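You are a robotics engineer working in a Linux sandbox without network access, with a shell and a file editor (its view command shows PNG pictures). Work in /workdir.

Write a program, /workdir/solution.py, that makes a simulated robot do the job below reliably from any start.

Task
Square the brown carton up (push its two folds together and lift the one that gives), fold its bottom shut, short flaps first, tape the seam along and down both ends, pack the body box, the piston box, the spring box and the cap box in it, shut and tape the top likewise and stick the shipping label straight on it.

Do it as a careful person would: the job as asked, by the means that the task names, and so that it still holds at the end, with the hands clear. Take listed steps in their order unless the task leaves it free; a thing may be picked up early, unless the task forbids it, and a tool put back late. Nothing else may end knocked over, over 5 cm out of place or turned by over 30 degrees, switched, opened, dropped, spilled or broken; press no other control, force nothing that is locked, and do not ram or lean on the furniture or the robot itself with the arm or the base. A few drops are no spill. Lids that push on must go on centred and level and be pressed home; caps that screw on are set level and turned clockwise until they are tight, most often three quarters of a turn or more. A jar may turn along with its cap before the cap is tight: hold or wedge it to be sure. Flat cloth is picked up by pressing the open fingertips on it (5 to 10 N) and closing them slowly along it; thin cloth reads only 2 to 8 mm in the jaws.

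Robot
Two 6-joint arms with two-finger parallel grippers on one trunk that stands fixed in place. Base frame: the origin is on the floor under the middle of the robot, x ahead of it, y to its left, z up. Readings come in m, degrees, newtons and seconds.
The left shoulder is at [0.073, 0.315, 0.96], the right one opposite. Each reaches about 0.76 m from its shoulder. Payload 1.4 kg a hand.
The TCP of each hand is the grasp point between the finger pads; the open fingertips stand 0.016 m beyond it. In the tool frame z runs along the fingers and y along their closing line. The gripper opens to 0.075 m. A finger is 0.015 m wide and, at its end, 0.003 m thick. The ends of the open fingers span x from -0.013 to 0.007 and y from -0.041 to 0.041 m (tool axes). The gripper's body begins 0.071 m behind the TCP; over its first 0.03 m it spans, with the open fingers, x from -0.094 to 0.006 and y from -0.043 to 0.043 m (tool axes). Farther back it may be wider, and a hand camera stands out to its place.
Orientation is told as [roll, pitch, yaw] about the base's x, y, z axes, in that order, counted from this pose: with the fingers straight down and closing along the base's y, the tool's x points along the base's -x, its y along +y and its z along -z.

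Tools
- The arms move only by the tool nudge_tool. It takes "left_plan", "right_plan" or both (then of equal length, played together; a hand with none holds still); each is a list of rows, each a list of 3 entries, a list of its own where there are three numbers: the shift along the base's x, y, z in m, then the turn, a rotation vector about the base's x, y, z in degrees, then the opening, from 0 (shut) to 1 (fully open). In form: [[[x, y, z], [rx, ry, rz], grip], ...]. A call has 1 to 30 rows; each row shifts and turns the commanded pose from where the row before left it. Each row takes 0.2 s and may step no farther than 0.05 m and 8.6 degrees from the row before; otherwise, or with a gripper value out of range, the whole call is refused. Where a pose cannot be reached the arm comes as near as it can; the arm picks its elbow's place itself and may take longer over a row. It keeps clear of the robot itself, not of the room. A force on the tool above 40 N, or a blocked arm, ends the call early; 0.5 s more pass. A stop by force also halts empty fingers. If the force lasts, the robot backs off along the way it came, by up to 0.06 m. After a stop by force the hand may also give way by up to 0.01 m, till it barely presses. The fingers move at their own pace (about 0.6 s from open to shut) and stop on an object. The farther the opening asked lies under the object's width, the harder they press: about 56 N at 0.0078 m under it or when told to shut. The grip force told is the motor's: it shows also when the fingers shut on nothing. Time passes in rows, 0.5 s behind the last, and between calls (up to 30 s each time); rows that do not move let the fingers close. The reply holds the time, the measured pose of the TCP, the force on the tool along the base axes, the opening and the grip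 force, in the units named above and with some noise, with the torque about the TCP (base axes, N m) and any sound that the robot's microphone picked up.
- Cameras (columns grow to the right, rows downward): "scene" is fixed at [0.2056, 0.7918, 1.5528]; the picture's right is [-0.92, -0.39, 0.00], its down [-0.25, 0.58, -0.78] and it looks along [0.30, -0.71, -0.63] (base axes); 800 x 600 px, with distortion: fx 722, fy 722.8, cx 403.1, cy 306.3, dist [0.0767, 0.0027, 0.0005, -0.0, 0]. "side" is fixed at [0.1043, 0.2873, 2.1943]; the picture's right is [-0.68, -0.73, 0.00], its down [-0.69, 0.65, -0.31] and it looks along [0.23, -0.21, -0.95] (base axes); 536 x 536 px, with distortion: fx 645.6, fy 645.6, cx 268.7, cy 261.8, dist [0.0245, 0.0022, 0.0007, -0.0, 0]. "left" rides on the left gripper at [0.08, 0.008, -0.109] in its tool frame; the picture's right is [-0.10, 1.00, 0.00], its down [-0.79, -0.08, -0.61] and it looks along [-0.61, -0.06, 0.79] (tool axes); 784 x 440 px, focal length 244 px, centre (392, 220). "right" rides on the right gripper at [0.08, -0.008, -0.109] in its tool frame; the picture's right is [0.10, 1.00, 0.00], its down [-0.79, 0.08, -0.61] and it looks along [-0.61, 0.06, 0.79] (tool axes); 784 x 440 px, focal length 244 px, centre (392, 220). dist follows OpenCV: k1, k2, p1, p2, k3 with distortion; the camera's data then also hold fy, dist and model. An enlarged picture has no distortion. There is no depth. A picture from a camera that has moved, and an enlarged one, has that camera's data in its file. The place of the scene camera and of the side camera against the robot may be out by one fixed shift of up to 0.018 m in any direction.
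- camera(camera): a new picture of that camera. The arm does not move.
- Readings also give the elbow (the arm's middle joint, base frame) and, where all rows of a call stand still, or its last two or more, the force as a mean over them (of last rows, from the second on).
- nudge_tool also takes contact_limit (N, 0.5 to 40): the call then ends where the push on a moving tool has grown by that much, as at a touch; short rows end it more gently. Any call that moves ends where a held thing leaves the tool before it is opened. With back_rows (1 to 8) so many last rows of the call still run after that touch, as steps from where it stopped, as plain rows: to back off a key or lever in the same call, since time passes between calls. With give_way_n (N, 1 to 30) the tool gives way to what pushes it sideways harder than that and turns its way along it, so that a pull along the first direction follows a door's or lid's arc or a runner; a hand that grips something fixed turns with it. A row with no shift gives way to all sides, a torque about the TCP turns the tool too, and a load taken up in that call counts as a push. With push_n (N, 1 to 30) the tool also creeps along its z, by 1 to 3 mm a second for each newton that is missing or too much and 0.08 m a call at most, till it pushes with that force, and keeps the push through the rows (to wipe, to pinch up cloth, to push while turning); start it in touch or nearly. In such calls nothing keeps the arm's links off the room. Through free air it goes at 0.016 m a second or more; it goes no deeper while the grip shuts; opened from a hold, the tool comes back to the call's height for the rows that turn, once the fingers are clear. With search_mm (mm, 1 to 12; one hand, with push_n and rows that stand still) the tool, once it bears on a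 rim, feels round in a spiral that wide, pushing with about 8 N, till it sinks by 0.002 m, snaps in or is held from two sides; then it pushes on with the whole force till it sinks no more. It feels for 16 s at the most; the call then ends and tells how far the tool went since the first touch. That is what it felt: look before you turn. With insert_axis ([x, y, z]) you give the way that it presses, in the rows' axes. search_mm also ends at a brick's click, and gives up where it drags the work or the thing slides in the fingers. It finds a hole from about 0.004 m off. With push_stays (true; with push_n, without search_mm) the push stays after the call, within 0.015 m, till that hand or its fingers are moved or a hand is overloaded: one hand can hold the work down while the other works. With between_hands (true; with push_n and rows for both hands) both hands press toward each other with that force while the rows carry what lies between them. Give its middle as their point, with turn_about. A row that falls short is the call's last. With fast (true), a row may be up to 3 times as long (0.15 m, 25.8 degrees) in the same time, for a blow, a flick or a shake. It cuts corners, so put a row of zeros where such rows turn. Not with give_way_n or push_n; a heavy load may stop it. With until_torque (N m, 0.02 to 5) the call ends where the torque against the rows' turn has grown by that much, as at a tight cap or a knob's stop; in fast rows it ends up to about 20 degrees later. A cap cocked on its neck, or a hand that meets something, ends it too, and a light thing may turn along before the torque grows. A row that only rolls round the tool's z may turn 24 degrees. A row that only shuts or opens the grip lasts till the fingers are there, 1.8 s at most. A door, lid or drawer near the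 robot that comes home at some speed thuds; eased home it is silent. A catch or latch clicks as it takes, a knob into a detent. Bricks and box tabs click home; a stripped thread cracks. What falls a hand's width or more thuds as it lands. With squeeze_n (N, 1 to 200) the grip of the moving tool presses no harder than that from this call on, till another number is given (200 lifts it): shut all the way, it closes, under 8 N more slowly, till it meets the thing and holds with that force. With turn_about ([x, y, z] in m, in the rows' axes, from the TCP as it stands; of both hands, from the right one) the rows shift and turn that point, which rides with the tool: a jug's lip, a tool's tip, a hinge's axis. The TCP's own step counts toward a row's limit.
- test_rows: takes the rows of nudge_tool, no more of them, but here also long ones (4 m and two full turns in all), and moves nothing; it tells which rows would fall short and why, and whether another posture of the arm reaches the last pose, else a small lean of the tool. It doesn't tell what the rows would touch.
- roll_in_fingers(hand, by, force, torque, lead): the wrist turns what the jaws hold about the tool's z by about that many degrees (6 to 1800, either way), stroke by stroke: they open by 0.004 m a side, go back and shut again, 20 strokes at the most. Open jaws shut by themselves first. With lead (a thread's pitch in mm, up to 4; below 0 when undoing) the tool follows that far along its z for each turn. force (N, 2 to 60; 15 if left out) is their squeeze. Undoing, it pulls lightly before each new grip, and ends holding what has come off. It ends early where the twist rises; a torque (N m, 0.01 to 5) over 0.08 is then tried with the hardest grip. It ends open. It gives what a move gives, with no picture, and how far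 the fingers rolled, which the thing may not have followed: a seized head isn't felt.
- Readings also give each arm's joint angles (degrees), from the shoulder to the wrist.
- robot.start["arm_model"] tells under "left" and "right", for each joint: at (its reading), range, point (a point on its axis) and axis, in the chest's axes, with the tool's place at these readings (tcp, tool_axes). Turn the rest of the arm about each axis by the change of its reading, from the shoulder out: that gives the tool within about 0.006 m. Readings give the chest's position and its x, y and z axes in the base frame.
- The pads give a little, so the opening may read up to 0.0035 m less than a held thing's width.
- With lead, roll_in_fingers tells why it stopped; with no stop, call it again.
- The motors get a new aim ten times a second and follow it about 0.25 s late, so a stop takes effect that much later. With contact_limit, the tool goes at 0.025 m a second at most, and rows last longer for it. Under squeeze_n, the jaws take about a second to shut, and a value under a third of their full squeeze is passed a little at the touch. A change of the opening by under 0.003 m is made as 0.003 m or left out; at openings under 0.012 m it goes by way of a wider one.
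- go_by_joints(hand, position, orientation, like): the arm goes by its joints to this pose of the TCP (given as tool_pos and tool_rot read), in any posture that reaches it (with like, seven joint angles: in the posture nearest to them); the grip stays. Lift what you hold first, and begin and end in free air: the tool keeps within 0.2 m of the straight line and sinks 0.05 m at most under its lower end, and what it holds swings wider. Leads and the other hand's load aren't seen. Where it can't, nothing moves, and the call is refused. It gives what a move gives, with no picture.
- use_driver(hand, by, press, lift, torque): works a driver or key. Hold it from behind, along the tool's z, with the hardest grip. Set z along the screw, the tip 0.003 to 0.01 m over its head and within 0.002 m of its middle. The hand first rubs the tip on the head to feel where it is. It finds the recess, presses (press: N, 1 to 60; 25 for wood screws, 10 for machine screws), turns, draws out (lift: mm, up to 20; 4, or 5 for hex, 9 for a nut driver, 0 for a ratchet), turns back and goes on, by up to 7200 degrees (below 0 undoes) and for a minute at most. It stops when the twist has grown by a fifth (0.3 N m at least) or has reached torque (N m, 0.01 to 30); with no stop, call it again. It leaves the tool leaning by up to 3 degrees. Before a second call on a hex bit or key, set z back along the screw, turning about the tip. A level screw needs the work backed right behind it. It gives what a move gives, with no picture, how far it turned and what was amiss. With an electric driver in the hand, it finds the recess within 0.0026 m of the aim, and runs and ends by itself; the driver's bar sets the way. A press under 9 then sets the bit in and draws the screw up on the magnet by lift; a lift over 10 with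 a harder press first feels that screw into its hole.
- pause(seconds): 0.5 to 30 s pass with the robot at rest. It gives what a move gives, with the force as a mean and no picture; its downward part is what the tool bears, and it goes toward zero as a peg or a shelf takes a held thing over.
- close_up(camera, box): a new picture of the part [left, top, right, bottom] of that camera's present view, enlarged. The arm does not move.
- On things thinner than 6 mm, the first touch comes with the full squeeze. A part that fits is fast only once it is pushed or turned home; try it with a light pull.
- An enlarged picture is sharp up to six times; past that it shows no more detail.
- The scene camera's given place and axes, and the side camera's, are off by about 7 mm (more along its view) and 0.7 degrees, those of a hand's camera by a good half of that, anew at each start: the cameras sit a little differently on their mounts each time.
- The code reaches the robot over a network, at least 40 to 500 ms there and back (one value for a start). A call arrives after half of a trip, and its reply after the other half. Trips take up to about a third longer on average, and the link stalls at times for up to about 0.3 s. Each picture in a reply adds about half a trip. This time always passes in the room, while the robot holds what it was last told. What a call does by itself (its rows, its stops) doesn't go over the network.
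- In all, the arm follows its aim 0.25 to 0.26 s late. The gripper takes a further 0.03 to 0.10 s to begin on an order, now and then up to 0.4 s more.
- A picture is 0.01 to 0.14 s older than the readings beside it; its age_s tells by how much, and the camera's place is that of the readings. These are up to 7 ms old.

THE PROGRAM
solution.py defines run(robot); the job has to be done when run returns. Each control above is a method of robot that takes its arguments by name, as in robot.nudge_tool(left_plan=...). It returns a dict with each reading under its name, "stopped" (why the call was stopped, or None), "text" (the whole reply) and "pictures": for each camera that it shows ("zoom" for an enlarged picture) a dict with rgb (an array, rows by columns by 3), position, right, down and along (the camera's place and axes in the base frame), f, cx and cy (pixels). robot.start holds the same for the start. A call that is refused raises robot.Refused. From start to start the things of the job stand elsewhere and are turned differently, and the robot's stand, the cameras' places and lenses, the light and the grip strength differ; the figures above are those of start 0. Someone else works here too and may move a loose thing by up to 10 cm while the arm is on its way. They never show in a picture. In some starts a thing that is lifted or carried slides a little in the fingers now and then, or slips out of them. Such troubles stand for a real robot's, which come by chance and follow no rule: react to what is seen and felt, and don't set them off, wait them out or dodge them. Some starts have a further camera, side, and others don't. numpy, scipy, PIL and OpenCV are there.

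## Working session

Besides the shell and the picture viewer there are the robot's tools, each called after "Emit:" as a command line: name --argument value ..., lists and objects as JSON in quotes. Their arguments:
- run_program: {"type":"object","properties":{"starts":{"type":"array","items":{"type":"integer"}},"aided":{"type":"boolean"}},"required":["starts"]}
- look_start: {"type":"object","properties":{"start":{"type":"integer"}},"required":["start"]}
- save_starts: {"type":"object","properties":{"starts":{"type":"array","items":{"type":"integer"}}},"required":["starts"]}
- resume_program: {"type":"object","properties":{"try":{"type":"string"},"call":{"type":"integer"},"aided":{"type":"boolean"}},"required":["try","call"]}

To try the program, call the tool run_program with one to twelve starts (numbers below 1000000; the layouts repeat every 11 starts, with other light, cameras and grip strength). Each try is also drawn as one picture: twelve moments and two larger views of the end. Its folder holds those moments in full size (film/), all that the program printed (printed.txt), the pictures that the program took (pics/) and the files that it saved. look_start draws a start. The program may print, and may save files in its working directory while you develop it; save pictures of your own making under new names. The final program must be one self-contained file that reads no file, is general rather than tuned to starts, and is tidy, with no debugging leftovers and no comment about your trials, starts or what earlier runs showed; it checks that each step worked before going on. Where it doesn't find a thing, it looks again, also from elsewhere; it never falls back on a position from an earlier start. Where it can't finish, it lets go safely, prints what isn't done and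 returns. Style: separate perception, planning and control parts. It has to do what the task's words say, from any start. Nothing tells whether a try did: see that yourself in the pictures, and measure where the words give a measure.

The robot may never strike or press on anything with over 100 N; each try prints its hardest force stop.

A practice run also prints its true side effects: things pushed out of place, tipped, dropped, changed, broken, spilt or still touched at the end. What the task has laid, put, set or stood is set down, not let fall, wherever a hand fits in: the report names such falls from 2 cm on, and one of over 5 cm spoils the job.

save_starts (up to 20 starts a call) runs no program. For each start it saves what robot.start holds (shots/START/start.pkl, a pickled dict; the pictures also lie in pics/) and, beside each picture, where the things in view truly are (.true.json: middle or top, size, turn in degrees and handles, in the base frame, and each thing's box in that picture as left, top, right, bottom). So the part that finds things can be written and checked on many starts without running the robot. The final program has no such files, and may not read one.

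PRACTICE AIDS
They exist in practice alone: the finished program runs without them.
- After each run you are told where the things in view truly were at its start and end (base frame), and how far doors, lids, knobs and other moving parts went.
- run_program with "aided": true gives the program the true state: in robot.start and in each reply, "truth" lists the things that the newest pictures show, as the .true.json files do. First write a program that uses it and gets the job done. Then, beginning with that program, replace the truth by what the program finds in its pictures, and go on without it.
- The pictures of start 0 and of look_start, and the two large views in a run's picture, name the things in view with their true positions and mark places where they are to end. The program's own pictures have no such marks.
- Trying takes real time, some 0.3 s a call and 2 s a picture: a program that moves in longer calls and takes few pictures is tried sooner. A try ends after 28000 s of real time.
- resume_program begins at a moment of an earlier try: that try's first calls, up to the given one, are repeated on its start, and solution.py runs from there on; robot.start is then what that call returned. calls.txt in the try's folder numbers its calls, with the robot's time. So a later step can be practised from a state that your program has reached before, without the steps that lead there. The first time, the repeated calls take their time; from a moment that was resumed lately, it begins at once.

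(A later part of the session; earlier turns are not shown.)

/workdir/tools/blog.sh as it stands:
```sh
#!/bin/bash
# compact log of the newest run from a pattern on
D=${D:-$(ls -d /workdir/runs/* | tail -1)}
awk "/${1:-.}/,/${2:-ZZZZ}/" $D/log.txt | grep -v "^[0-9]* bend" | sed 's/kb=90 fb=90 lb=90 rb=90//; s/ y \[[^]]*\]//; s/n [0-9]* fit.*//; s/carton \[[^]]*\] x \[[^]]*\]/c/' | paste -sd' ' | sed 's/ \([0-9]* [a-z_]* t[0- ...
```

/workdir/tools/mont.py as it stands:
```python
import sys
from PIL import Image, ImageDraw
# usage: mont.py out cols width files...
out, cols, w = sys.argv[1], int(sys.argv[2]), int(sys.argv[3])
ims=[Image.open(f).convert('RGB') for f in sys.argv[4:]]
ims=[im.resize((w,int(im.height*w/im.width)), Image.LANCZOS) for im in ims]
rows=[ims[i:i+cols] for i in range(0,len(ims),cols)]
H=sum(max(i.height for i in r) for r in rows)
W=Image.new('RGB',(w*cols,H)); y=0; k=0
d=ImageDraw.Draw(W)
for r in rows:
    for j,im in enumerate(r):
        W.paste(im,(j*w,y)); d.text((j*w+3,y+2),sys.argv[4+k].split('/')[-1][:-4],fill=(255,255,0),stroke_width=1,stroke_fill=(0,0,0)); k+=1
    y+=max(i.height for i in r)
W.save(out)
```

Emit:
run_program --starts '[5]' --aided true

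```text
start 5: the program ran to its end; ended at 87 s after 47 calls; force stops 0; side effects: none; picture: runs/059_start5/film.png
truly, at the start (base frame, m): brown carton middle [0.545, 0.173, 0.742], turned -88.0 degrees; body box middle [0.437, 0.437, 0.762], turned -88.0 degrees; brown carton inside top [0.503, 0.172, 0.818], turned -88.0 degrees; piston box middle [0.437, 0.349, 0.762], turned -93.0 degrees; spring box middle [0.559, 0.437, 0.762], turned -91.0 degrees; cap box middle [0.559, 0.349, 0.762], turned -87.0 degrees; shipping label middle [0.433, -0.351, 0.815], turned -106.0 degrees; brown carton back bottom flap middle [0.464, 0.021, 0.751], turned to 0.0 degrees (shut 90.0, open 0.0); brown carton right bottom flap middle [0.468, -0.009, 0.744], turned to -0.0 degrees (shut 90.0, open 0.0); brown carton front bottom flap middle [0.459, 0.171, 0.742], turned to 0.0 degrees (shut 90.0, open 0.0); brown carton left bottom flap middle [0.462, 0.201, 0.748], turned to 0.0 degrees (shut 90.0, open 0.0); brown carton back wall middle [0.55, 0.023, 0.751], turned to 178.0 degrees (shut 90.0, open 0.0); brown carton left wall middle [0.544, 0.203, 0.748], turned to 2.0 degrees (shut 90.0, open 0.0); red tape gun middle [0.538, -0.175, 0.769], turned -2.0 degrees; grey goods tray middle [0.498, 0.393, 0.745], turned -90.0 degrees; brown carton back top flap middle [0.636, 0.026, 0.751], turned to 0.0 degrees (shut 90.0, open 0.0)
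truly, at the end (base frame, m): brown carton middle [0.348, 0.197, 0.742], turned -95.0 degrees; body box middle [0.437, 0.439, 0.762], turned -88.0 degrees; brown carton inside top [0.306, 0.201, 0.818], turned -95.0 degrees; piston box middle [0.436, 0.351, 0.762], turned -94.0 degrees; spring box middle [0.559, 0.438, 0.762], turned -92.0 degrees; cap box middle [0.558, 0.35, 0.762], turned -88.0 degrees; shipping label middle [0.334, 0.11, 0.753], turned -107.0 degrees; label feeder middle [0.458, -0.358, 0.777], turned -106.0 degrees; brown carton left bottom flap middle [0.269, 0.234, 0.748], turned to 0.0 degrees (shut 90.0, open 0.0); brown carton left wall middle [0.351, 0.227, 0.748], turned to 2.0 degrees (shut 90.0, open 0.0); brown carton front bottom flap middle [0.262, 0.204, 0.742], turned to 0.0 degrees (shut 90.0, open 0.0); brown carton left top flap middle [0.433, 0.22, 0.748], turned to 0.0 degrees (shut 90.0, open 0.0); grey goods tray middle [0.497, 0.394, 0.745], turned -91.0 degrees; brown carton front top flap middle [0.434, 0.19, 0.742], turned to 0.2 degrees (shut 90.0, open 0.0); brown carton back bottom flap middle [0.25, 0.055, 0.751], turned to 0.0 degrees (shut 90.0, open 0.0); brown carton back wall middle [0.336, 0.048, 0.751], turned to 178.0 degrees (shut 90.0, open 0.0)
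truly, parts that move: brown carton back bottom flap turns from 90 (shut) to 0 (open) degrees: 0 at the start, 0 to 0 on the way, 0 at the end; brown carton right bottom flap turns from 90 (shut) to 0 (open) degrees: -0 at the start, -0 to -0 on the way, -0 at the end; brown carton front bottom flap turns from 90 (shut) to 0 (open) degrees: 0 at the start, 0 to 0 on the way, 0 at the end; brown carton left bottom flap turns from 90 (shut) to 0 (open) degrees: 0 at the start, 0 to 0 on the way, 0 at the end; brown carton back wall turns from 90 (shut) to 0 (open) degrees: 178 at the start, 178 to 178 on the way, 178 at the end; brown carton left wall turns from 90 (shut) to 0 (open) degrees: 2 at the start, 2 to 2 on the way, 2 at the end; brown carton back top flap turns from 90 (shut) to 0 (open) degrees: 0 at the start, 0 to 0.5 on the way, 0.5 at the end; brown carton front top flap turns from 90 (shut) to 0 (open) degrees: 0 at the start, 0 to 0.2 on the way, 0.2 at the end
```

```bash
cd /workdir && CUT=230 tools/blog.sh; ls runs/059_start5 runs/059_start5/pics | head -40
```

```text
 
plan label (1, -1) [ 41.3 31.9 24.4 -34.1 37.8] 0.33 label
goal [0.535 0.091 0.752] -100.0
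1 take_lab t8 L 298 359 1032 e -2 -1 2/-0 -0 0 F -0 -0 0 w0 | R 358 -329 848 e -2 1 1/0 -0 0 F 1 1 -1 w26
2 take_lab t10 R 383 -337 818 e -2 0 -1/-0 0 -0 F -0 1 -0 w26
3 settle t11 R 387 -336 823 e 3 1 4/0 -1 0 F 0 1 -2 w26
4 settle t12 R 385 -336 820 e 1 1 1/-0 0 0 F 0 0 1 w26
5 take_lab t14 R 393 -339 850 e 3 0 3/0 -1 0 F 0 0 -1 w26 label [0.437, -0.352, 0.827] -106.0 0 [0.815, 0.839]
8 take_lab t16 R 386 -337 842 e 1 0 0/0 -0 0 F -2 2 5 w0 label [0.439, -0.353, 0.828] -106.0 0 [0.815, 0.84]
11 take_lab t20 R 397 -341 929 e 1 -1 2/0 -1 0 F 0 -0 -1 w0
12 lay_labe t25 R 505 97 869 e 0 1 1/-0 -0 -0 F -2 -2 -1 w0
13 lay_labe t27 R 504 95 836 e -2 -1 -4/-0 0 -0 F 0 1 -0 w0
14 settle t27 R 505 96 838 e -1 0 -2/-0 0 0 F -1 -1 0 w0
15 settle t28 R 505 96 839 e -0 -0 -1/-0 0 0 F 1 -1 -1 w0 label [0.553, 0.083, 0.797] -101.0 44 [0.759, 0.835]
18 lay_labe t34 R 484 100 777 e 2 0 4/0 -0 -0 F -0 -1 0 w0 label [0.545, 0.085, 0.763] -101.0 1 [0.753, 0.774]
21 lay_labe t39 L 562 90 798 e -2 0 -0/-0 0 0 F -2 1 -1 w0
22 lay_labe t42 L 561 90 770 e -3 0 2/0 0 -0 F -0 1 9 w0 label [0.544, 0.086, 0.763] -101.0 1 [0.753, 0.773]
25 lay_labe t44 R 487 98 779 e 1 -1 -0/-0 0 -0 F 2 2 -1 w14
26 lay_labe t47 R 453 105 775 e 1 0 -1/0 0 0 F 1 2 -0 w14 label [0.542, 0.086, 0.753] -101.0 0 [0.753, 0.753]
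29 withdraw t49 R 452 105 813 e 0 -1 -2/-0 0 0 F 0 0 -1 w14
30 lay_labe t57 R 300 -359 1034 e -0 1 4/0 -1 -0 F 1 -0 0 w14 label [0.542, 0.086, 0.753] -101.0 0 [0.753, 0.753]
33 rub_labe t63 L 488 105 771 e 3 1 2/-0 -1 0 F 4 0 4 w0 label [0.457, 0.104, 0.753] -102.0 0 [0.753, 0.753]
37 rub_labe t72 L 486 125 769 e -3 -4 0/-1 -0 -1 F 1 -1 2 w0 label [0.38, 0.106, 0.753] -103.0 0 [0.753, 0.753]
41 rub_labe t81 L 479 86 759 e -1 7 -10/2 0 0 F 3 -0 2 w0 label [0.347, 0.108, 0.753] -106.0 0 [0.753, 0.753]
44 rub_labe t83 L 480 87 799 e 1 1 -0/0 0 -0 F -0 -1 -1 w0
45 run t87 L 299 361 1032 e -1 1 2/-0 -0 -0 F 2 1 1 w0 label [0.334, 0.11, 0.753] -107.0 0 [0.753, 0.753]
runs/059_start5:
calls.txt
film
film.png
log.txt
pics
printed.txt
solution.py
z006.pkl
z006.png
z009.pkl
z009.png
z016.pkl
z016.png
z019.pkl
z019.png
z023.pkl
z023.png
z027.pkl
z027.png
z031.pkl
z031.png
z034.pkl
z034.png
z038.pkl
z038.png
z042.pkl
z042.png
z046.pkl
z046.png

runs/059_start5/pics:
000_left.json
000_left.png
000_right.json
000_right.png
000_scene.json
000_scene.png
000_side.json
000_side.png
```

View /workdir/runs/059_start5/film.png

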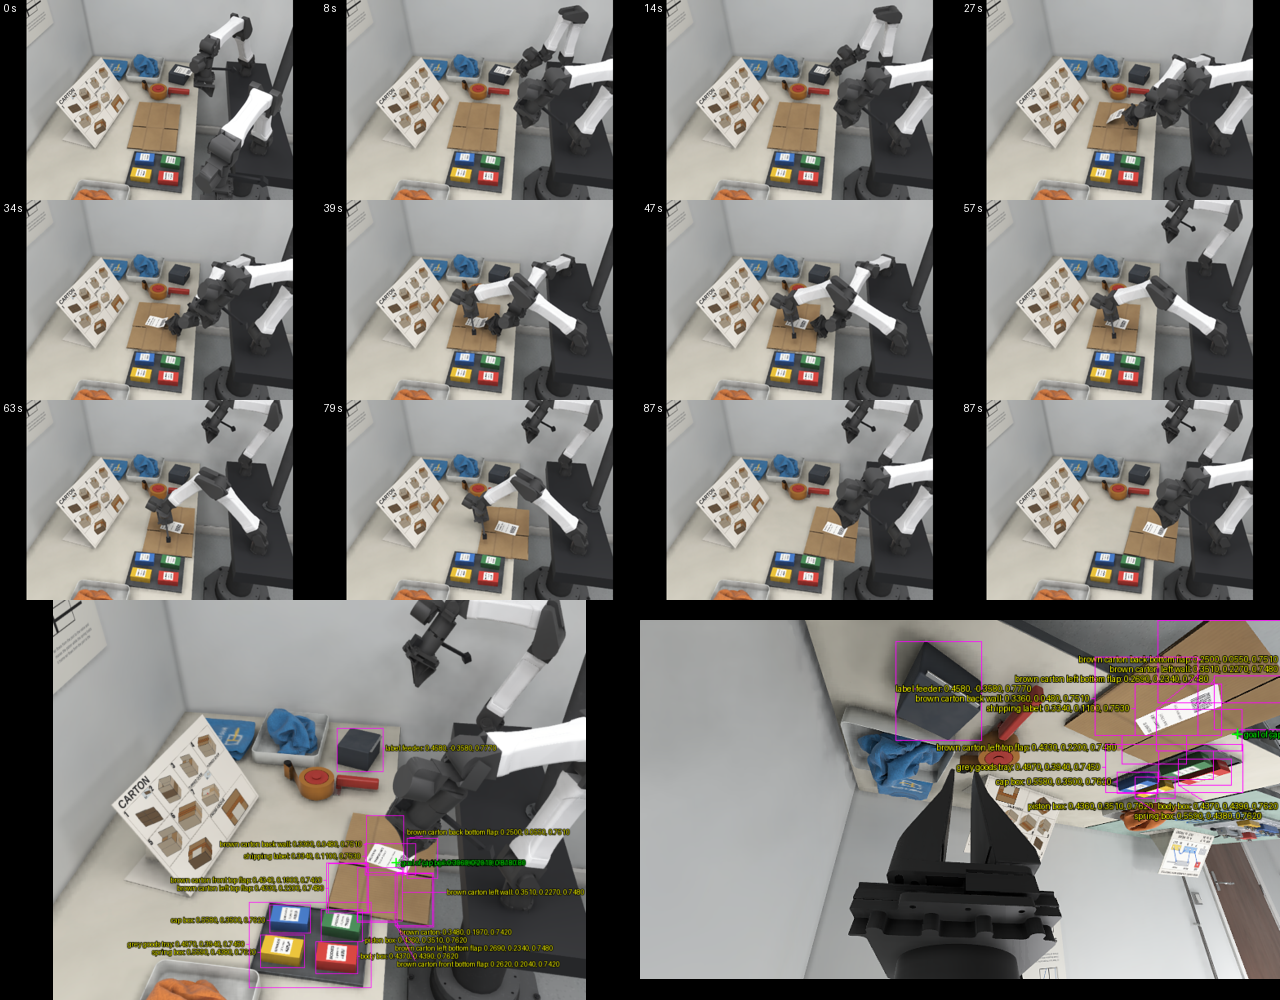

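```bash
cd /workdir && cat src/steps.py
```

```text
# ---------------------------------------------------------------------------
# Control: the steps of the job
# ---------------------------------------------------------------------------

GUN_WEIGHT, CARTON_WEIGHT, GOODS_WEIGHT = 3.3, 1.0, 1.0
SPRING_BACK, HOLDS = 56.0, 4


class Packer:
    def __init__(self, arms, world):
        self.arms, self.world = arms, world
        self.stand = self.taping_grasp = None

    def approach(self, grips, **goals):
        """Travel to free poses near the given ones; each goal is a pose and the way to stand off from it."""
        room = self.world.room()
        self.arms.travel(room, **{hand: standing_off(room, hand, *goal, hand_spheres(grips[hand] * FULL_OPENING)) for hand, goal in goals.items()},
                         grips=grips)

    def withdraw(self, **shifts):
        """Take the hands off the work, each about this way."""
        arms, room = self.arms, self.world.room()
        arms.move(**{hand: standing_off(room, hand, arms.goal[hand][0], shift, arms.shape(hand)) for hand, shift in shifts.items()}, step=0.02)

    # The tape gun

    def take_gun(self, grasp):
        arms, world = self.arms, self.world
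        hand = world.gun * grasp
        arms.travel(world.room(), right=hand.shifted(0.075 * Z), grips={'right': GUN_GRIP})
        arms.move(right=hand, step=0.02)
        arms.settle('right', within=0.003)
        arms.set_grip(right=0)
        if not 0.014 < arms.width('right') < 0.03:
            raise Failed('the tape gun is not in the hand')
        self.gun_in_hand = arms.pose('right').inv() * world.gun
        arms.held['right'] = placed(self.gun_in_hand, GUN_SPHERES)
        arms.load['right'] = self.gun_in_hand.p, GUN_WEIGHT
        world.gun = None
        arms.move(right=[arms.pose('right').shifted(0.02 * Z), hand.shifted(0.085 * Z)], step=0.015)

    def put_gun(self, pose):
        arms, world = self.arms, self.world
        hand = pose * self.gun_in_hand.inv()
        arms.travel(world.room(), right=hand.shifted(0.085 * Z))
        arms.move(right=hand.shifted(0.012 * Z), step=0.02)
        arms.settle('right', within=0.004)
        arms.load['right'] = self.gun_in_hand.p, 0.0
        arms.move(right=hand, step=0.005)
        arms.load['right'] = arms.held['right'] = None
        world.gun = pose
        arms.set_grip(right=GUN_GRIP)
        arms.move(right=hand.shifted(0.075 * Z))

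    def turn_gun_round(self):
        """Leave the gun at its stand, where the hand can take it the way round that taping needs."""
        world = self.world
        self.stand, self.taping_grasp = plan_gun_stand(world)
        place, grasp = plan_gun_turn(world, self.taping_grasp)
        self.arms.travel(world.room(), left=REST['left'], grips={'left': 0})
        self.take_gun(grasp)
        self.put_gun(place)
        world.see_gun(self.arms)
        self.take_gun(self.taping_grasp)
        self.put_gun(self.stand)
        world.see_gun(self.arms)

    # Squaring the carton up

    def drag_blank(self, goal):
        arms, world = self.arms, self.world
        plan = Dragging.plan(world, goal)
        arms.travel(world.room(), **{hand: plan.hand(hand, 0, 0.05) for hand in SIDE}, grips={'left': 0, 'right': 0})
        arms.move(**{hand: [plan.hand(hand, 0, 0.005), (plan.hand(hand, 0), -5 * Z)] for hand in SIDE}, step=0.015)
        shares = np.linspace(0, 1, 9)
        ways = {hand: [plan.hand(hand, share) for share in shares] for hand in SIDE}
        arms.move(**{hand: [(b, -5 * Z + 2.2 * (b.p - a.p) / (a.gap(b)[0] + 1e-4)) for a, b in zip(way, way[1:])]
                     for hand, way in ways.items()}, step=0.012)
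        here = {hand: arms.pose(hand) for hand in SIDE}
        arms.move(**{hand: [(pose, -3 * Z), pose.shifted(0.05 * Z)] for hand, pose in here.items()})
        world.carton = goal

    def place_blank(self):
        world = self.world
        world.see_carton(self.arms)
        goal = plan_blank(world)
        for _ in range(4):
            distance, angle = (world.carton * Pose(BLANK_MIDDLE)).gap(goal * Pose(BLANK_MIDDLE))
            log('   blank off', distance, angle)  #DEV
            if distance < 0.009 and angle < 4:
                return
            self.drag_blank(goal)
            world.see_carton(self.arms)

    def lift_fold(self, plan, openings):
        """Lead the right-hand fold along its arc: pushed toward the other fold at first, then round."""
        def force(opening):
            radial = rot(Y, -opening) @ X
            return plan.carton.R @ (min(3.0, 0.5 + opening / 14) * cross(radial, Y) - np.interp(opening, (0, 40, 100), (6, 2, 0)) * radial)

        self.arms.point['right'] = OUTER_TIP
        self.arms.move(right=[(plan.fold(opening), force(opening)) for opening in openings], step=0.01)
        self.arms.point['right'] = FINGERTIP

    def square_up(self):
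        arms, world = self.arms, self.world
        plan = Squaring.plan(world)
        beside = vec(0.014, 0, 0)
        arms.travel(world.room(), plan.pin(-0.025, 0.06), plan.fold(2, beside + 0.07 * Z), grips={'left': 0, 'right': 1})
        arms.move(plan.pin(-0.025, 0.012), plan.fold(2, beside + 0.014 * Z), step=0.015)
        arms.settle('left', 'right', within=0.003)
        arms.move((plan.pin(-0.025, -0.003), -2.5 * Z), (plan.fold(2, beside), -1.5 * Z), step=0.005)
        table = arms.tip('left')[2] - TABLE_Z
        log('   table', table, (arms.pose('right') * OUTER_TIP)[2] - TABLE_Z)  #DEV
        arms.move([plan.pin(-0.025, table + 0.02), plan.pin(-0.012, table + 0.02), plan.pin(-0.012, table + 0.0075)], step=0.006)
        arms.settle('left')
        arms.move(plan.pin(0.011, table + 0.0075), step=0.005)
        arms.push(left=plan.carton.R @ Y - 3 * Z)
        log('   ledge', arms.tip('left')[2] - TABLE_Z - table)  #DEV
        arms.push(left=plan.carton.R @ Y - 15 * Z)
        world.see_carton(arms)
        plan.carton = world.carton
        arms.move(right=(plan.fold(2), plan.carton.R @ vec(-6, 0, -1.5)), step=0.005)
        self.lift_fold(plan, np.linspace(2, 30, 6)[1:])
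        world.see_carton(arms)
        if world.opening < 15:
            raise Failed('the carton did not open')
        start, last = 30, 138
        for _ in range(3):
            self.lift_fold(plan, np.linspace(start, last, 10)[1:])
            world.see_carton(arms)
            arms.move(right=[plan.fold(opening) for opening in np.linspace(last, 90, 5)[1:]] + [plan.fold(85, (0.025, 0, 0.01))], step=0.02)
            world.see_carton(arms)
            if world.opening > 87:
                break
            start = world.opening - 10
        arms.push(left=-1 * Z)
        arms.move(arms.pose('left').shifted(0.03 * Z).backed(0.04), plan.fold(85, (0.04, 0, 0.05)))
        world.see_carton(arms)

    # Turning the carton over

    def carry_by_flap(self, *place, kind=FlapCarrying):
        """Take the carton by a flap and stand it at a place (x, y, heading of the seam, upper end)."""
        arms, world = self.arms, self.world
        plan, _ = kind.plan(world, *place)
        hand = plan.hand_name
        arms.travel(world.room(), **{OTHER[hand]: REST[OTHER[hand]], hand: plan.hand(0, 0, 0.055)}, grips={hand: FLAP_GRIP})
        arms.move(**{hand: plan.hand(0, 0)}, step=0.015)
        arms.settle(hand, within=0.002)
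        arms.set_grip(**{hand: 0})
        log('   flap grip', arms.width(hand))  #DEV
        arms.load[hand] = plan.grasp.inv().p, CARTON_WEIGHT
        arms.move(**{hand: [plan.hand(share) for share in np.linspace(0, 1, 13)]}, step=0.02)
        world.see_carton(arms)  #DEV
        arms.settle(hand, within=0.003)
        arms.load[hand] = None
        arms.move(**{hand: plan.hand(1, -0.001)}, step=0.008)
        world.see_carton(arms)  #DEV
        arms.set_grip(**{hand: FLAP_GRIP})
        arms.move(**{hand: plan.hand(1, 0, 0.05)}, step=0.02)
        world.carton = plan.goal
        world.see_carton(arms)

    def tip_over(self):
        """Lay the carton from its open end on to a short wall."""
        arms, world = self.arms, self.world
        plan, _ = Tipping.plan(world)

        def pinch(stages, squeeze=8.0, **pace):
            hands = [plan.hands(*stage) for stage in stages]
            arms.move([(left, -squeeze * across) for left, _, across in hands], [(right, squeeze * across) for _, right, across in hands], **pace)

        left, right, across = plan.hands(0)
        self.approach({'left': 1, 'right': 1}, left=(left, 0.015 * Z + 0.025 * across), right=(right, 0.015 * Z - 0.025 * across))
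        arms.point = {'left': pad_of(left.R, -across), 'right': pad_of(right.R, across)}
        pinch([(0, 0, 0.008)], 0, step=0.015)
        arms.settle('left', 'right', within=0.002)
        pinch([(0,)], 1.5, step=0.004)
        pinch([(0,)])
        arms.load = {hand: (arms.point[hand], CARTON_WEIGHT / 2) for hand in SIDE}
        for first, last, lift in ((0, 8, 0.0), (8, 30, 0.0), (30, plan.CREST, 0.002), (plan.CREST, 70, 0.002), (70, 90, 0.003)):
            pinch([(tilt, lift) for tilt in np.linspace(first, last, 8)[1:]], step=0.01)
            world.see_carton(arms)  #DEV
            c = plan.body(last) * plan.carton; log('      want', c.p, c.R[:, 0], c.R[:, 1], *[(1000 * ((world.carton * Pose(BODY_MIDDLE)).inv() * arms.tip(h))).round() for h in SIDE])  #DEV
        arms.load = {hand: None for hand in SIDE}
        pinch([(90, -0.005)], step=0.004)
        pinch([(90, -0.003, 0), (90, 0, 0.012)], 0, step=0.008)
        arms.point = {hand: FINGERTIP for hand in SIDE}
        world.carton, across = plan.body(90) * plan.carton, plan.hands(90)[2]
        self.withdraw(left=0.015 * Z + 0.02 * across, right=0.015 * Z - 0.02 * across)
        world.see_carton(arms)

    # Folding

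    def reach_flaps(self, plan, **radii):
        arms = self.arms
        starts = {hand: plan.hand(hand, 0, 0.008, radii.get(hand)) for hand in SIDE}
        self.approach({hand: opening / FULL_OPENING for hand, opening in plan.OPENINGS.items()}, **{hand: (pose, 0.02 * plan.rim.R @ plan.way(hand)) for hand, pose in starts.items()})
        arms.move(**starts, step=0.012)
        arms.settle('left', 'right', within=0.003)

    def bend(self, plan, hands, steady=None, fold=-8):
        """Fold the flaps of these hands, always aiming a little beyond where they have got to.
        `steady` holds the pose and the force of the other hand if that stays; it takes up the push."""
        arms = self.arms
        shift, strength, axis, higher = np.zeros(3), 0.9, plan.rim.R @ plan.AXIS, dict.fromkeys(hands, 0.0)
        for _ in range(30):
            goal = min(fold + 12, plan.last)
            keys = {hand: (plan.hand(hand, goal, 0, plan.radius(goal) + higher[hand]).shifted(shift),
                           strength * np.clip(goal / 20, 0, 1) * plan.push(hand, (fold + goal) / 2)) for hand in hands}
            if steady:
                keys[OTHER[hands[0]]] = steady[0], steady[1] - axis * (axis @ keys[hands[0]][1])
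            if not arms.move(**keys, hold=0):
                break
            if steady:
                shift = axis * (axis @ (arms.touch(OTHER[hands[0]]) - steady[0] * FINGERTIP))
            reached = {hand: plan.reached(hand, arms.touch(hand) - shift) for hand in hands}
            higher = {hand: np.clip(0.8 * higher[hand] + 0.6 * reached[hand][1], -0.008, 0.012) for hand in hands}
            fold = np.mean([reached[hand][0] for hand in hands])
            strength = np.clip(strength + 0.018 * (goal - fold), 0.5, 2.3)
            log('        goal', goal, 'fold', fold, 'shift', round(1000 * (shift @ axis)), 'strength', strength, 'low', [round(1000 * r[1]) for r in reached.values()])  #DEV
            self.world.see_carton(arms)  #DEV
            if fold > plan.last - 5:
                return
        raise Failed('a flap does not fold')

    def fold_short_flaps(self):
        arms, world = self.arms, self.world
        last = 143 if rim_of(world.carton)[1] < 0 else 133
        plan, _ = ShortFolding.plan(world, last)
        self.reach_flaps(plan)
        self.bend(plan, list(SIDE))
        for k in range(HOLDS):
            if k:
                self.bend(plan, list(SIDE), fold=78)
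            arms.wait(3)
            arms.move(*([plan.hand(hand, fold) for fold in np.linspace(last, 68, 5)[1:]] for hand in SIDE), step=0.006)
            world.see_carton(arms)  #DEV
        world.flaps.update({upper_flap(world.carton, way): last - SPRING_BACK for way in (X, -X)})
        self.withdraw(left=0.02 * Z, right=0.02 * Z)
        world.see_carton(arms)

    def fold_long_flaps(self):
        arms, world = self.arms, self.world
        plan, _ = LongFolding.plan(world, 90)
        self.reach_flaps(plan, left=plan.BRACE)
        self.bend(plan, ['right'], (plan.hand('left', 8, 0, plan.BRACE), NO_FORCE))
        inward = -plan.rim.R @ plan.way('right')
        arms.push(left=NO_FORCE, right=-8 * Z)
        hook = arms.pose('right')
        hook = hook.shifted((FULL_OPENING - plan.HOOK) / 2 * np.sign(hook.R[:, 1] @ inward) * hook.R[:, 1])
        arms.move((arms.pose('left'), -4 * inward), (hook, 4 * inward - 8 * Z), {'right': plan.HOOK / FULL_OPENING}, step=0.005)
        world.see_carton(arms)  #DEV
        arms.move(arms.pose('left').shifted(0.006 * inward), (arms.pose('right'), -9 * Z), step=0.012)
        world.see_carton(arms)
        plan.rim = rim_of(world.carton)[0]
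        arms.move(plan.hand('left', 0, 0.006), step=0.012)
        self.bend(plan, ['left'], (arms.pose('right'), -9 * Z))
        arms.push(left=-9 * Z, right=-9 * Z)
        world.see_carton(arms)
        plan.rim = rim_of(world.carton)[0]
        arms.wait(12)
        arms.move(left=[plan.hand('left', fold, 0.004) for fold in (70, 50, 30)], step=0.015)
        world.flaps.update({upper_flap(world.carton, plan.way(hand)): fold for hand, fold in (('left', 45), ('right', 90))})
        world.see_carton(arms)
        self.withdraw(left=plan.rim.R @ (0.02 * plan.way('left') + 0.015 * Z))
        arms.travel(world.room(), left=plan.seam_hand(40, 0.012)[0].shifted(0.015 * Z), grips={'left': SEAM_OPENING / FULL_OPENING})
        extra = {}
        for fold in np.linspace(40, 90, 6):
            pose, push = plan.seam_hand(fold)
            arms.steer({'left': (pose, 6.0 * push * max(0, fold - 52) / 38)}, extra, 4.0)
        world.see_carton(arms)  #DEV
        self.seam_hold = plan.seam_hand(90)[0]
        arms.move(left=(self.seam_hold, -15 * Z))
        world.flaps.update({upper_flap(world.carton, way): 90 for way in (Y, -Y)})
        arms.push(right=NO_FORCE)
        arms.move(right=arms.pose('right').shifted(0.008 * Z - 0.012 * inward))
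        self.withdraw(right=0.035 * Z - 0.02 * inward)
        world.see_carton(arms)

    # Packing

    def take_goods(self, name, grasp):
        arms, world = self.arms, self.world
        hand = world.goods[name] * grasp
        arms.travel(world.room(), left=hand.shifted(0.05 * Z), grips={'left': GOODS_WIDE / FULL_OPENING})
        arms.move(left=hand, step=0.015)
        arms.settle('left', within=0.002)
        arms.move(grips={'left': 0}, hold=5, squeeze_n=40)
        if not 0.04 < arms.width('left') < 0.054 and not DRY:
            raise Failed('the %s is not in the hand' % name)
        del world.goods[name]
        arms.held['left'], arms.load['left'] = placed(grasp.inv(), GOODS_SPHERES), (grasp.inv().p, GOODS_WEIGHT)
        arms.move(left=hand.shifted(0.055 * Z), step=0.015)

    def leave_goods(self, hand, sink, opening):
        """From this pose, lower the held box on to what is under it and let go."""
        arms = self.arms
        arms.settle('left', within=0.002)
        arms.held['left'] = arms.load['left'] = None
        arms.move(left=hand.shifted(-sink * Z), step=0.005)
        arms.move(grips={'left': opening / FULL_OPENING}, hold=2, squeeze_n=200)

    def pack(self, name, quarter):
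        arms, world = self.arms, self.world
        plan, _ = Packing.plan(world, name, quarter)
        facing, mark = plan_goods_grasp(world, name, plan.hold)
        if mark < 0.2:
            place, grasp = plan_goods_turn(world, name, plan.hold)
            self.take_goods(name, grasp)
            arms.move(left=[(place * grasp).shifted(lift * Z) for lift in (0.055, 0.008)], step=0.02)
            self.leave_goods(arms.goal['left'][0], 0.009, GOODS_WIDE)
            arms.move(left=(place * grasp).shifted(0.05 * Z))
            world.goods[name] = place
            world.see_goods(arms)
            facing, mark = plan_goods_grasp(world, name, plan.hold)
        self.take_goods(name, goods_grasp(facing, *plan.hold))
        way = [plan.box(share) * plan.grasp for share in np.linspace(0, 1, 7)]
        arms.travel(world.room(), left=way[0].shifted(0.01 * Z))
        arms.move(left=way[:2], step=0.015)
        arms.settle('left', within=0.002)
        arms.move(left=way[2:], step=0.012)
        zoom(arms, 'side', world.carton * BODY_MIDDLE + 0.07 * Z, 0.17, 'z%03d' % _N[0])  #DEV
        self.leave_goods(way[-1], plan.HOVER + 0.002, GOODS_NARROW)
        world.goods[name] = plan.rest
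        arms.move(left=way[:0:-1], step=0.02)
        log('      want', plan.rest.p)  #DEV
        world.see_goods(arms)
        world.see_carton(arms)

    def pack_all(self):
        self.arms.travel(self.world.room(), right=REST['right'])
        names = sorted(GOODS, key=lambda name: np.linalg.norm(self.world.goods[name].p - arm_base('left')))
        for name, quarter in zip(names, itertools.product((1, -1), repeat=2)):
            self.pack(name, quarter)
        self.world.goods = {}

    # Taping

    def roll(self, plan, *stations, step=0.006, **keys):
        """Lead the roller through stations (place, height, force in the rim's axes). Gives its miss at the last one."""
        way = [(plan.hand(place, height), plan.rim.R @ force) for place, height, force in stations]
        if not self.arms.move(right=way, step=step, **keys):
            raise Failed('the tape gun was stopped')
        place = plan.rim.inv() * self.arms.tip('right')
        miss = place - plan.shift - (stations[-1][0], 0, stations[-1][1])
        plan.shift[1] = np.clip(plan.shift[1] - 0.6 * place[1], -0.01, 0.01)
        log('        roller', 1000 * place, 'shift', 1000 * plan.shift)  #DEV
        if np.linalg.norm(miss) > 0.02 and not DRY:
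            raise Failed('the roller has left its way')
        return miss

    def tape_far_end(self, plan):
        """Roll the tape up the far end and on to the top. The roller takes the corner lightly, or it would jump."""
        arms, wall, top, foot = self.arms, -plan.END, plan.TOP, -plan.DROP
        arms.travel(self.world.room(), right=plan.hand(wall - 0.025, foot + 0.03))
        arms.move(right=plan.hand(wall - 0.012, foot), step=0.015)
        arms.settle('right', within=0.002)
        hold, force = arms.goal['left']
        self.roll(plan, (wall, foot, 2 * X))
        arms.heard('rip')
        for press in (4.5, 6.0):
            plan.shift[0] += self.roll(plan, (wall, foot, press * X), (wall, -0.015, press * X), left=(hold, force - 2 * plan.rim.R[:, 0]))[0]
            if arms.heard('rip') or DRY:
                break
            self.roll(plan, (wall, foot, X))
        else:
            raise Failed('the tape does not take')
        self.roll(plan, (wall, -0.015, 1.5 * X), left=(hold, force))
        self.roll(plan, (wall - 0.002, -0.003, NO_FORCE), (wall, top + 0.003, NO_FORCE), (wall + 0.01, top + 0.008, NO_FORCE), (wall + 0.022, top + 0.006, NO_FORCE))
        arms.settle('right', within=0.002)
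        if self.roll(plan, (wall + 0.024, top, -2.5 * Z))[0] < -0.008:
            raise Failed('the roller is not on the top')
        plan.shift[2] += self.roll(plan, (wall + 0.027, top, -5 * Z), (-0.05, top, -6.5 * Z))[2]

    def tape_near_end(self, plan):
        """Take the roller round the near corner, roll the tape down that end and tip the blade into it."""
        arms, wall, top, foot = self.arms, plan.END, plan.TOP, -plan.DROP
        hold, force = arms.goal['left']
        plan.shift[2] += self.roll(plan, (wall - 0.024, top, -Z))[2]
        self.roll(plan, (wall - 0.01, top + 0.004, -0.5 * Z), (wall + 0.004, top, NO_FORCE), (wall + 0.009, -0.004, NO_FORCE), (wall + 0.009, -0.022, NO_FORCE))
        arms.settle('right', within=0.002)
        plan.shift[0] += self.roll(plan, (wall, -0.022, -2 * X))[0]
        self.roll(plan, (wall, -0.023, -4.5 * X), (wall, -0.04, -4.5 * X), left=(hold, force + 2 * plan.rim.R[:, 0]))
        self.roll(plan, (wall, foot, -4.5 * X))
        self.watch()  #DEV
        arms.heard('snap')
        for tilt in (46, 40, 34, 28):
            arms.move(right=(plan.hand(wall + 0.0004 * (46 - tilt), foot, tilt), -4.5 * plan.rim.R[:, 0]), turn=3)
            log('        tilt', tilt, 1000 * (plan.rim.inv() * arms.tip('right')))  #DEV
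            if arms.heard('snap') or DRY:
                break
        else:
            raise Failed('the tape is not cut')
        arms.push(left=force, right=NO_FORCE)
        arms.move(right=[plan.hand(wall + 0.03, foot, tilt), plan.hand(wall + 0.035, top + 0.025, tilt)], step=0.015)

    def tape_seam(self):
        arms, world = self.arms, self.world
        self.take_gun(self.taping_grasp)
        plan, _ = Taping.plan(world, self.gun_in_hand.inv(), self.seam_hold)
        arms.point['right'] = self.gun_in_hand * ROLLER
        self.tape_far_end(plan)
        arms.push(left=-2 * Z)
        lifted = arms.pose('left').shifted(0.03 * Z)
        arms.move(left=[lifted, plan.steady.shifted(0.03 * Z), plan.steady.shifted(0.004 * Z), (plan.steady, -14 * Z)], grips={'left': 0}, step=0.02)
        for place, press in ((0.0, 6.5), (0.05, 6.0), (plan.END - 0.024, 5.0)):
            self.roll(plan, (place, plan.TOP, -press * Z))
        self.tape_near_end(plan)
        arms.point['right'] = FINGERTIP
        arms.push(left=-1 * Z)
        arms.move(left=arms.pose('left').shifted(0.05 * Z))
        self.put_gun(self.stand)
        self.watch()  #DEV

    # The label

    def take_label(self, plan):
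        arms, gap = self.arms, plan.GAP
        arms.travel(self.world.room(), REST['left'], plan.taking(-0.025, 0.02, gap), {'left': 0, 'right': gap / FULL_OPENING})
        arms.move(right=[plan.taking(-0.02, -0.005, gap), plan.taking(0, -0.007, gap)], step=0.008)
        arms.settle('right')
        tab = [plan.TAB * (Y - rot(X, -slope) @ Y)[1:] for slope in (0.4 * plan.pitches[0], 0.8 * plan.pitches[0], plan.pitches[0])]
        arms.move(right=[plan.taking(*place, gap) for place in tab[:2]], step=0.004)
        self.look_label()  #DEV
        arms.move(right=plan.taking(*tab[2]), grips={'right': 0}, step=0.005, hold=3)
        self.look_label()  #DEV
        arms.move(right=[plan.taking(0.015, 0.07), plan.taking(0.02, 0.11)], step=0.008)
        arms.held['right'] = np.array([(x, 0, z, 0.02) for x in (-0.02, 0.02) for z in (0.04, 0.07, 0.1)])

    def lay_label(self, plan):
        arms, hanging = self.arms, plan.pitches[1] + 14
        arms.travel(self.world.room(), right=plan.laying(hanging, 0.04))
        arms.move(right=plan.laying(hanging, 0.012), step=0.01)
        arms.settle('right')
        self.look_label()  #DEV
        arms.held['right'] = None
        arms.move(right=[plan.laying(slope) for slope in np.linspace(hanging, 0, 6)], step=0.004)
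        self.look_label()  #DEV
        arms.travel(self.world.room(), left=plan.rub(0, 0.03, 0.03))
        arms.move(left=[plan.rub(0, 0.03, 0.003), (plan.rub(0, 0.03), -6 * Z)], step=0.008, hold=3)
        self.look_label()  #DEV
        freed = plan.laying(0, 0, 0.014)
        arms.move(right=freed, grips={'right': 0.014 / FULL_OPENING}, hold=3)
        arms.move(right=freed.shifted(plan.goal.R @ vec(0, -0.035, -0.004)), step=0.003)
        self.look_label()  #DEV
        self.withdraw(right=0.04 * Z)
        arms.travel(self.world.room(), right=REST['right'])
        self.look_label()  #DEV

    def rub_label(self, plan):
        for x in (0, -0.025, 0.025):
            here = self.arms.pose('left')
            self.arms.move(left=[here.shifted(0.012 * Z), plan.rub(x, 0.047, 0.012), plan.rub(x, 0.047), (plan.rub(x, 0.047), -5 * Z),
                                 (plan.rub(x, -0.05), -5 * Z - 2 * plan.goal.R[:, 1])], step=0.008, hold=2)
            self.look_label()  #DEV
        self.arms.move(left=self.arms.pose('left').shifted(0.04 * Z))

    def stick_label(self, top):
        plan = Labelling.plan(self.world, top)
        log('   label goal', plan.goal.p, heading(plan.goal.R[:, 0]))  #DEV
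        self.take_label(plan)
        self.lay_label(plan)
        self.rub_label(plan)

    def look_label(self):  #DEV
        self.arms.picture('side'); t = T['shipping label']; log('   label', t.get('centre'), t.get('yaw'), t.get('tilt'), t.get('foot_top_z'))  #DEV
        zoom(self.arms, 'scene', np.array(t['centre']), 0.1, 'z%03d' % _N[0])  #DEV

    def watch(self, name=None):  #DEV
        arms = self.arms; self.world.see_carton(arms); t = T['red tape gun']; g = arms.pose('right') * self.gun_in_hand  #DEV
        log('      gun true-FK', np.subtract(t['centre'], g.p), 'roller in rim', rim_of(self.world.carton)[0].inv() * (g * ROLLER), [k for k in T if 'tape' in k])  #DEV
        zoom(arms, 'scene', self.world.carton * BODY_MIDDLE + 0.07 * Z, 0.17, 'z%03d' % _N[0])  #DEV
```

```bash
cd /workdir && python3 tools/mont.py tmp/m.png 4 400 runs/059_start5/z0{09,16,19,23,27,31,34,46}.png
```

```text
(no output)
```

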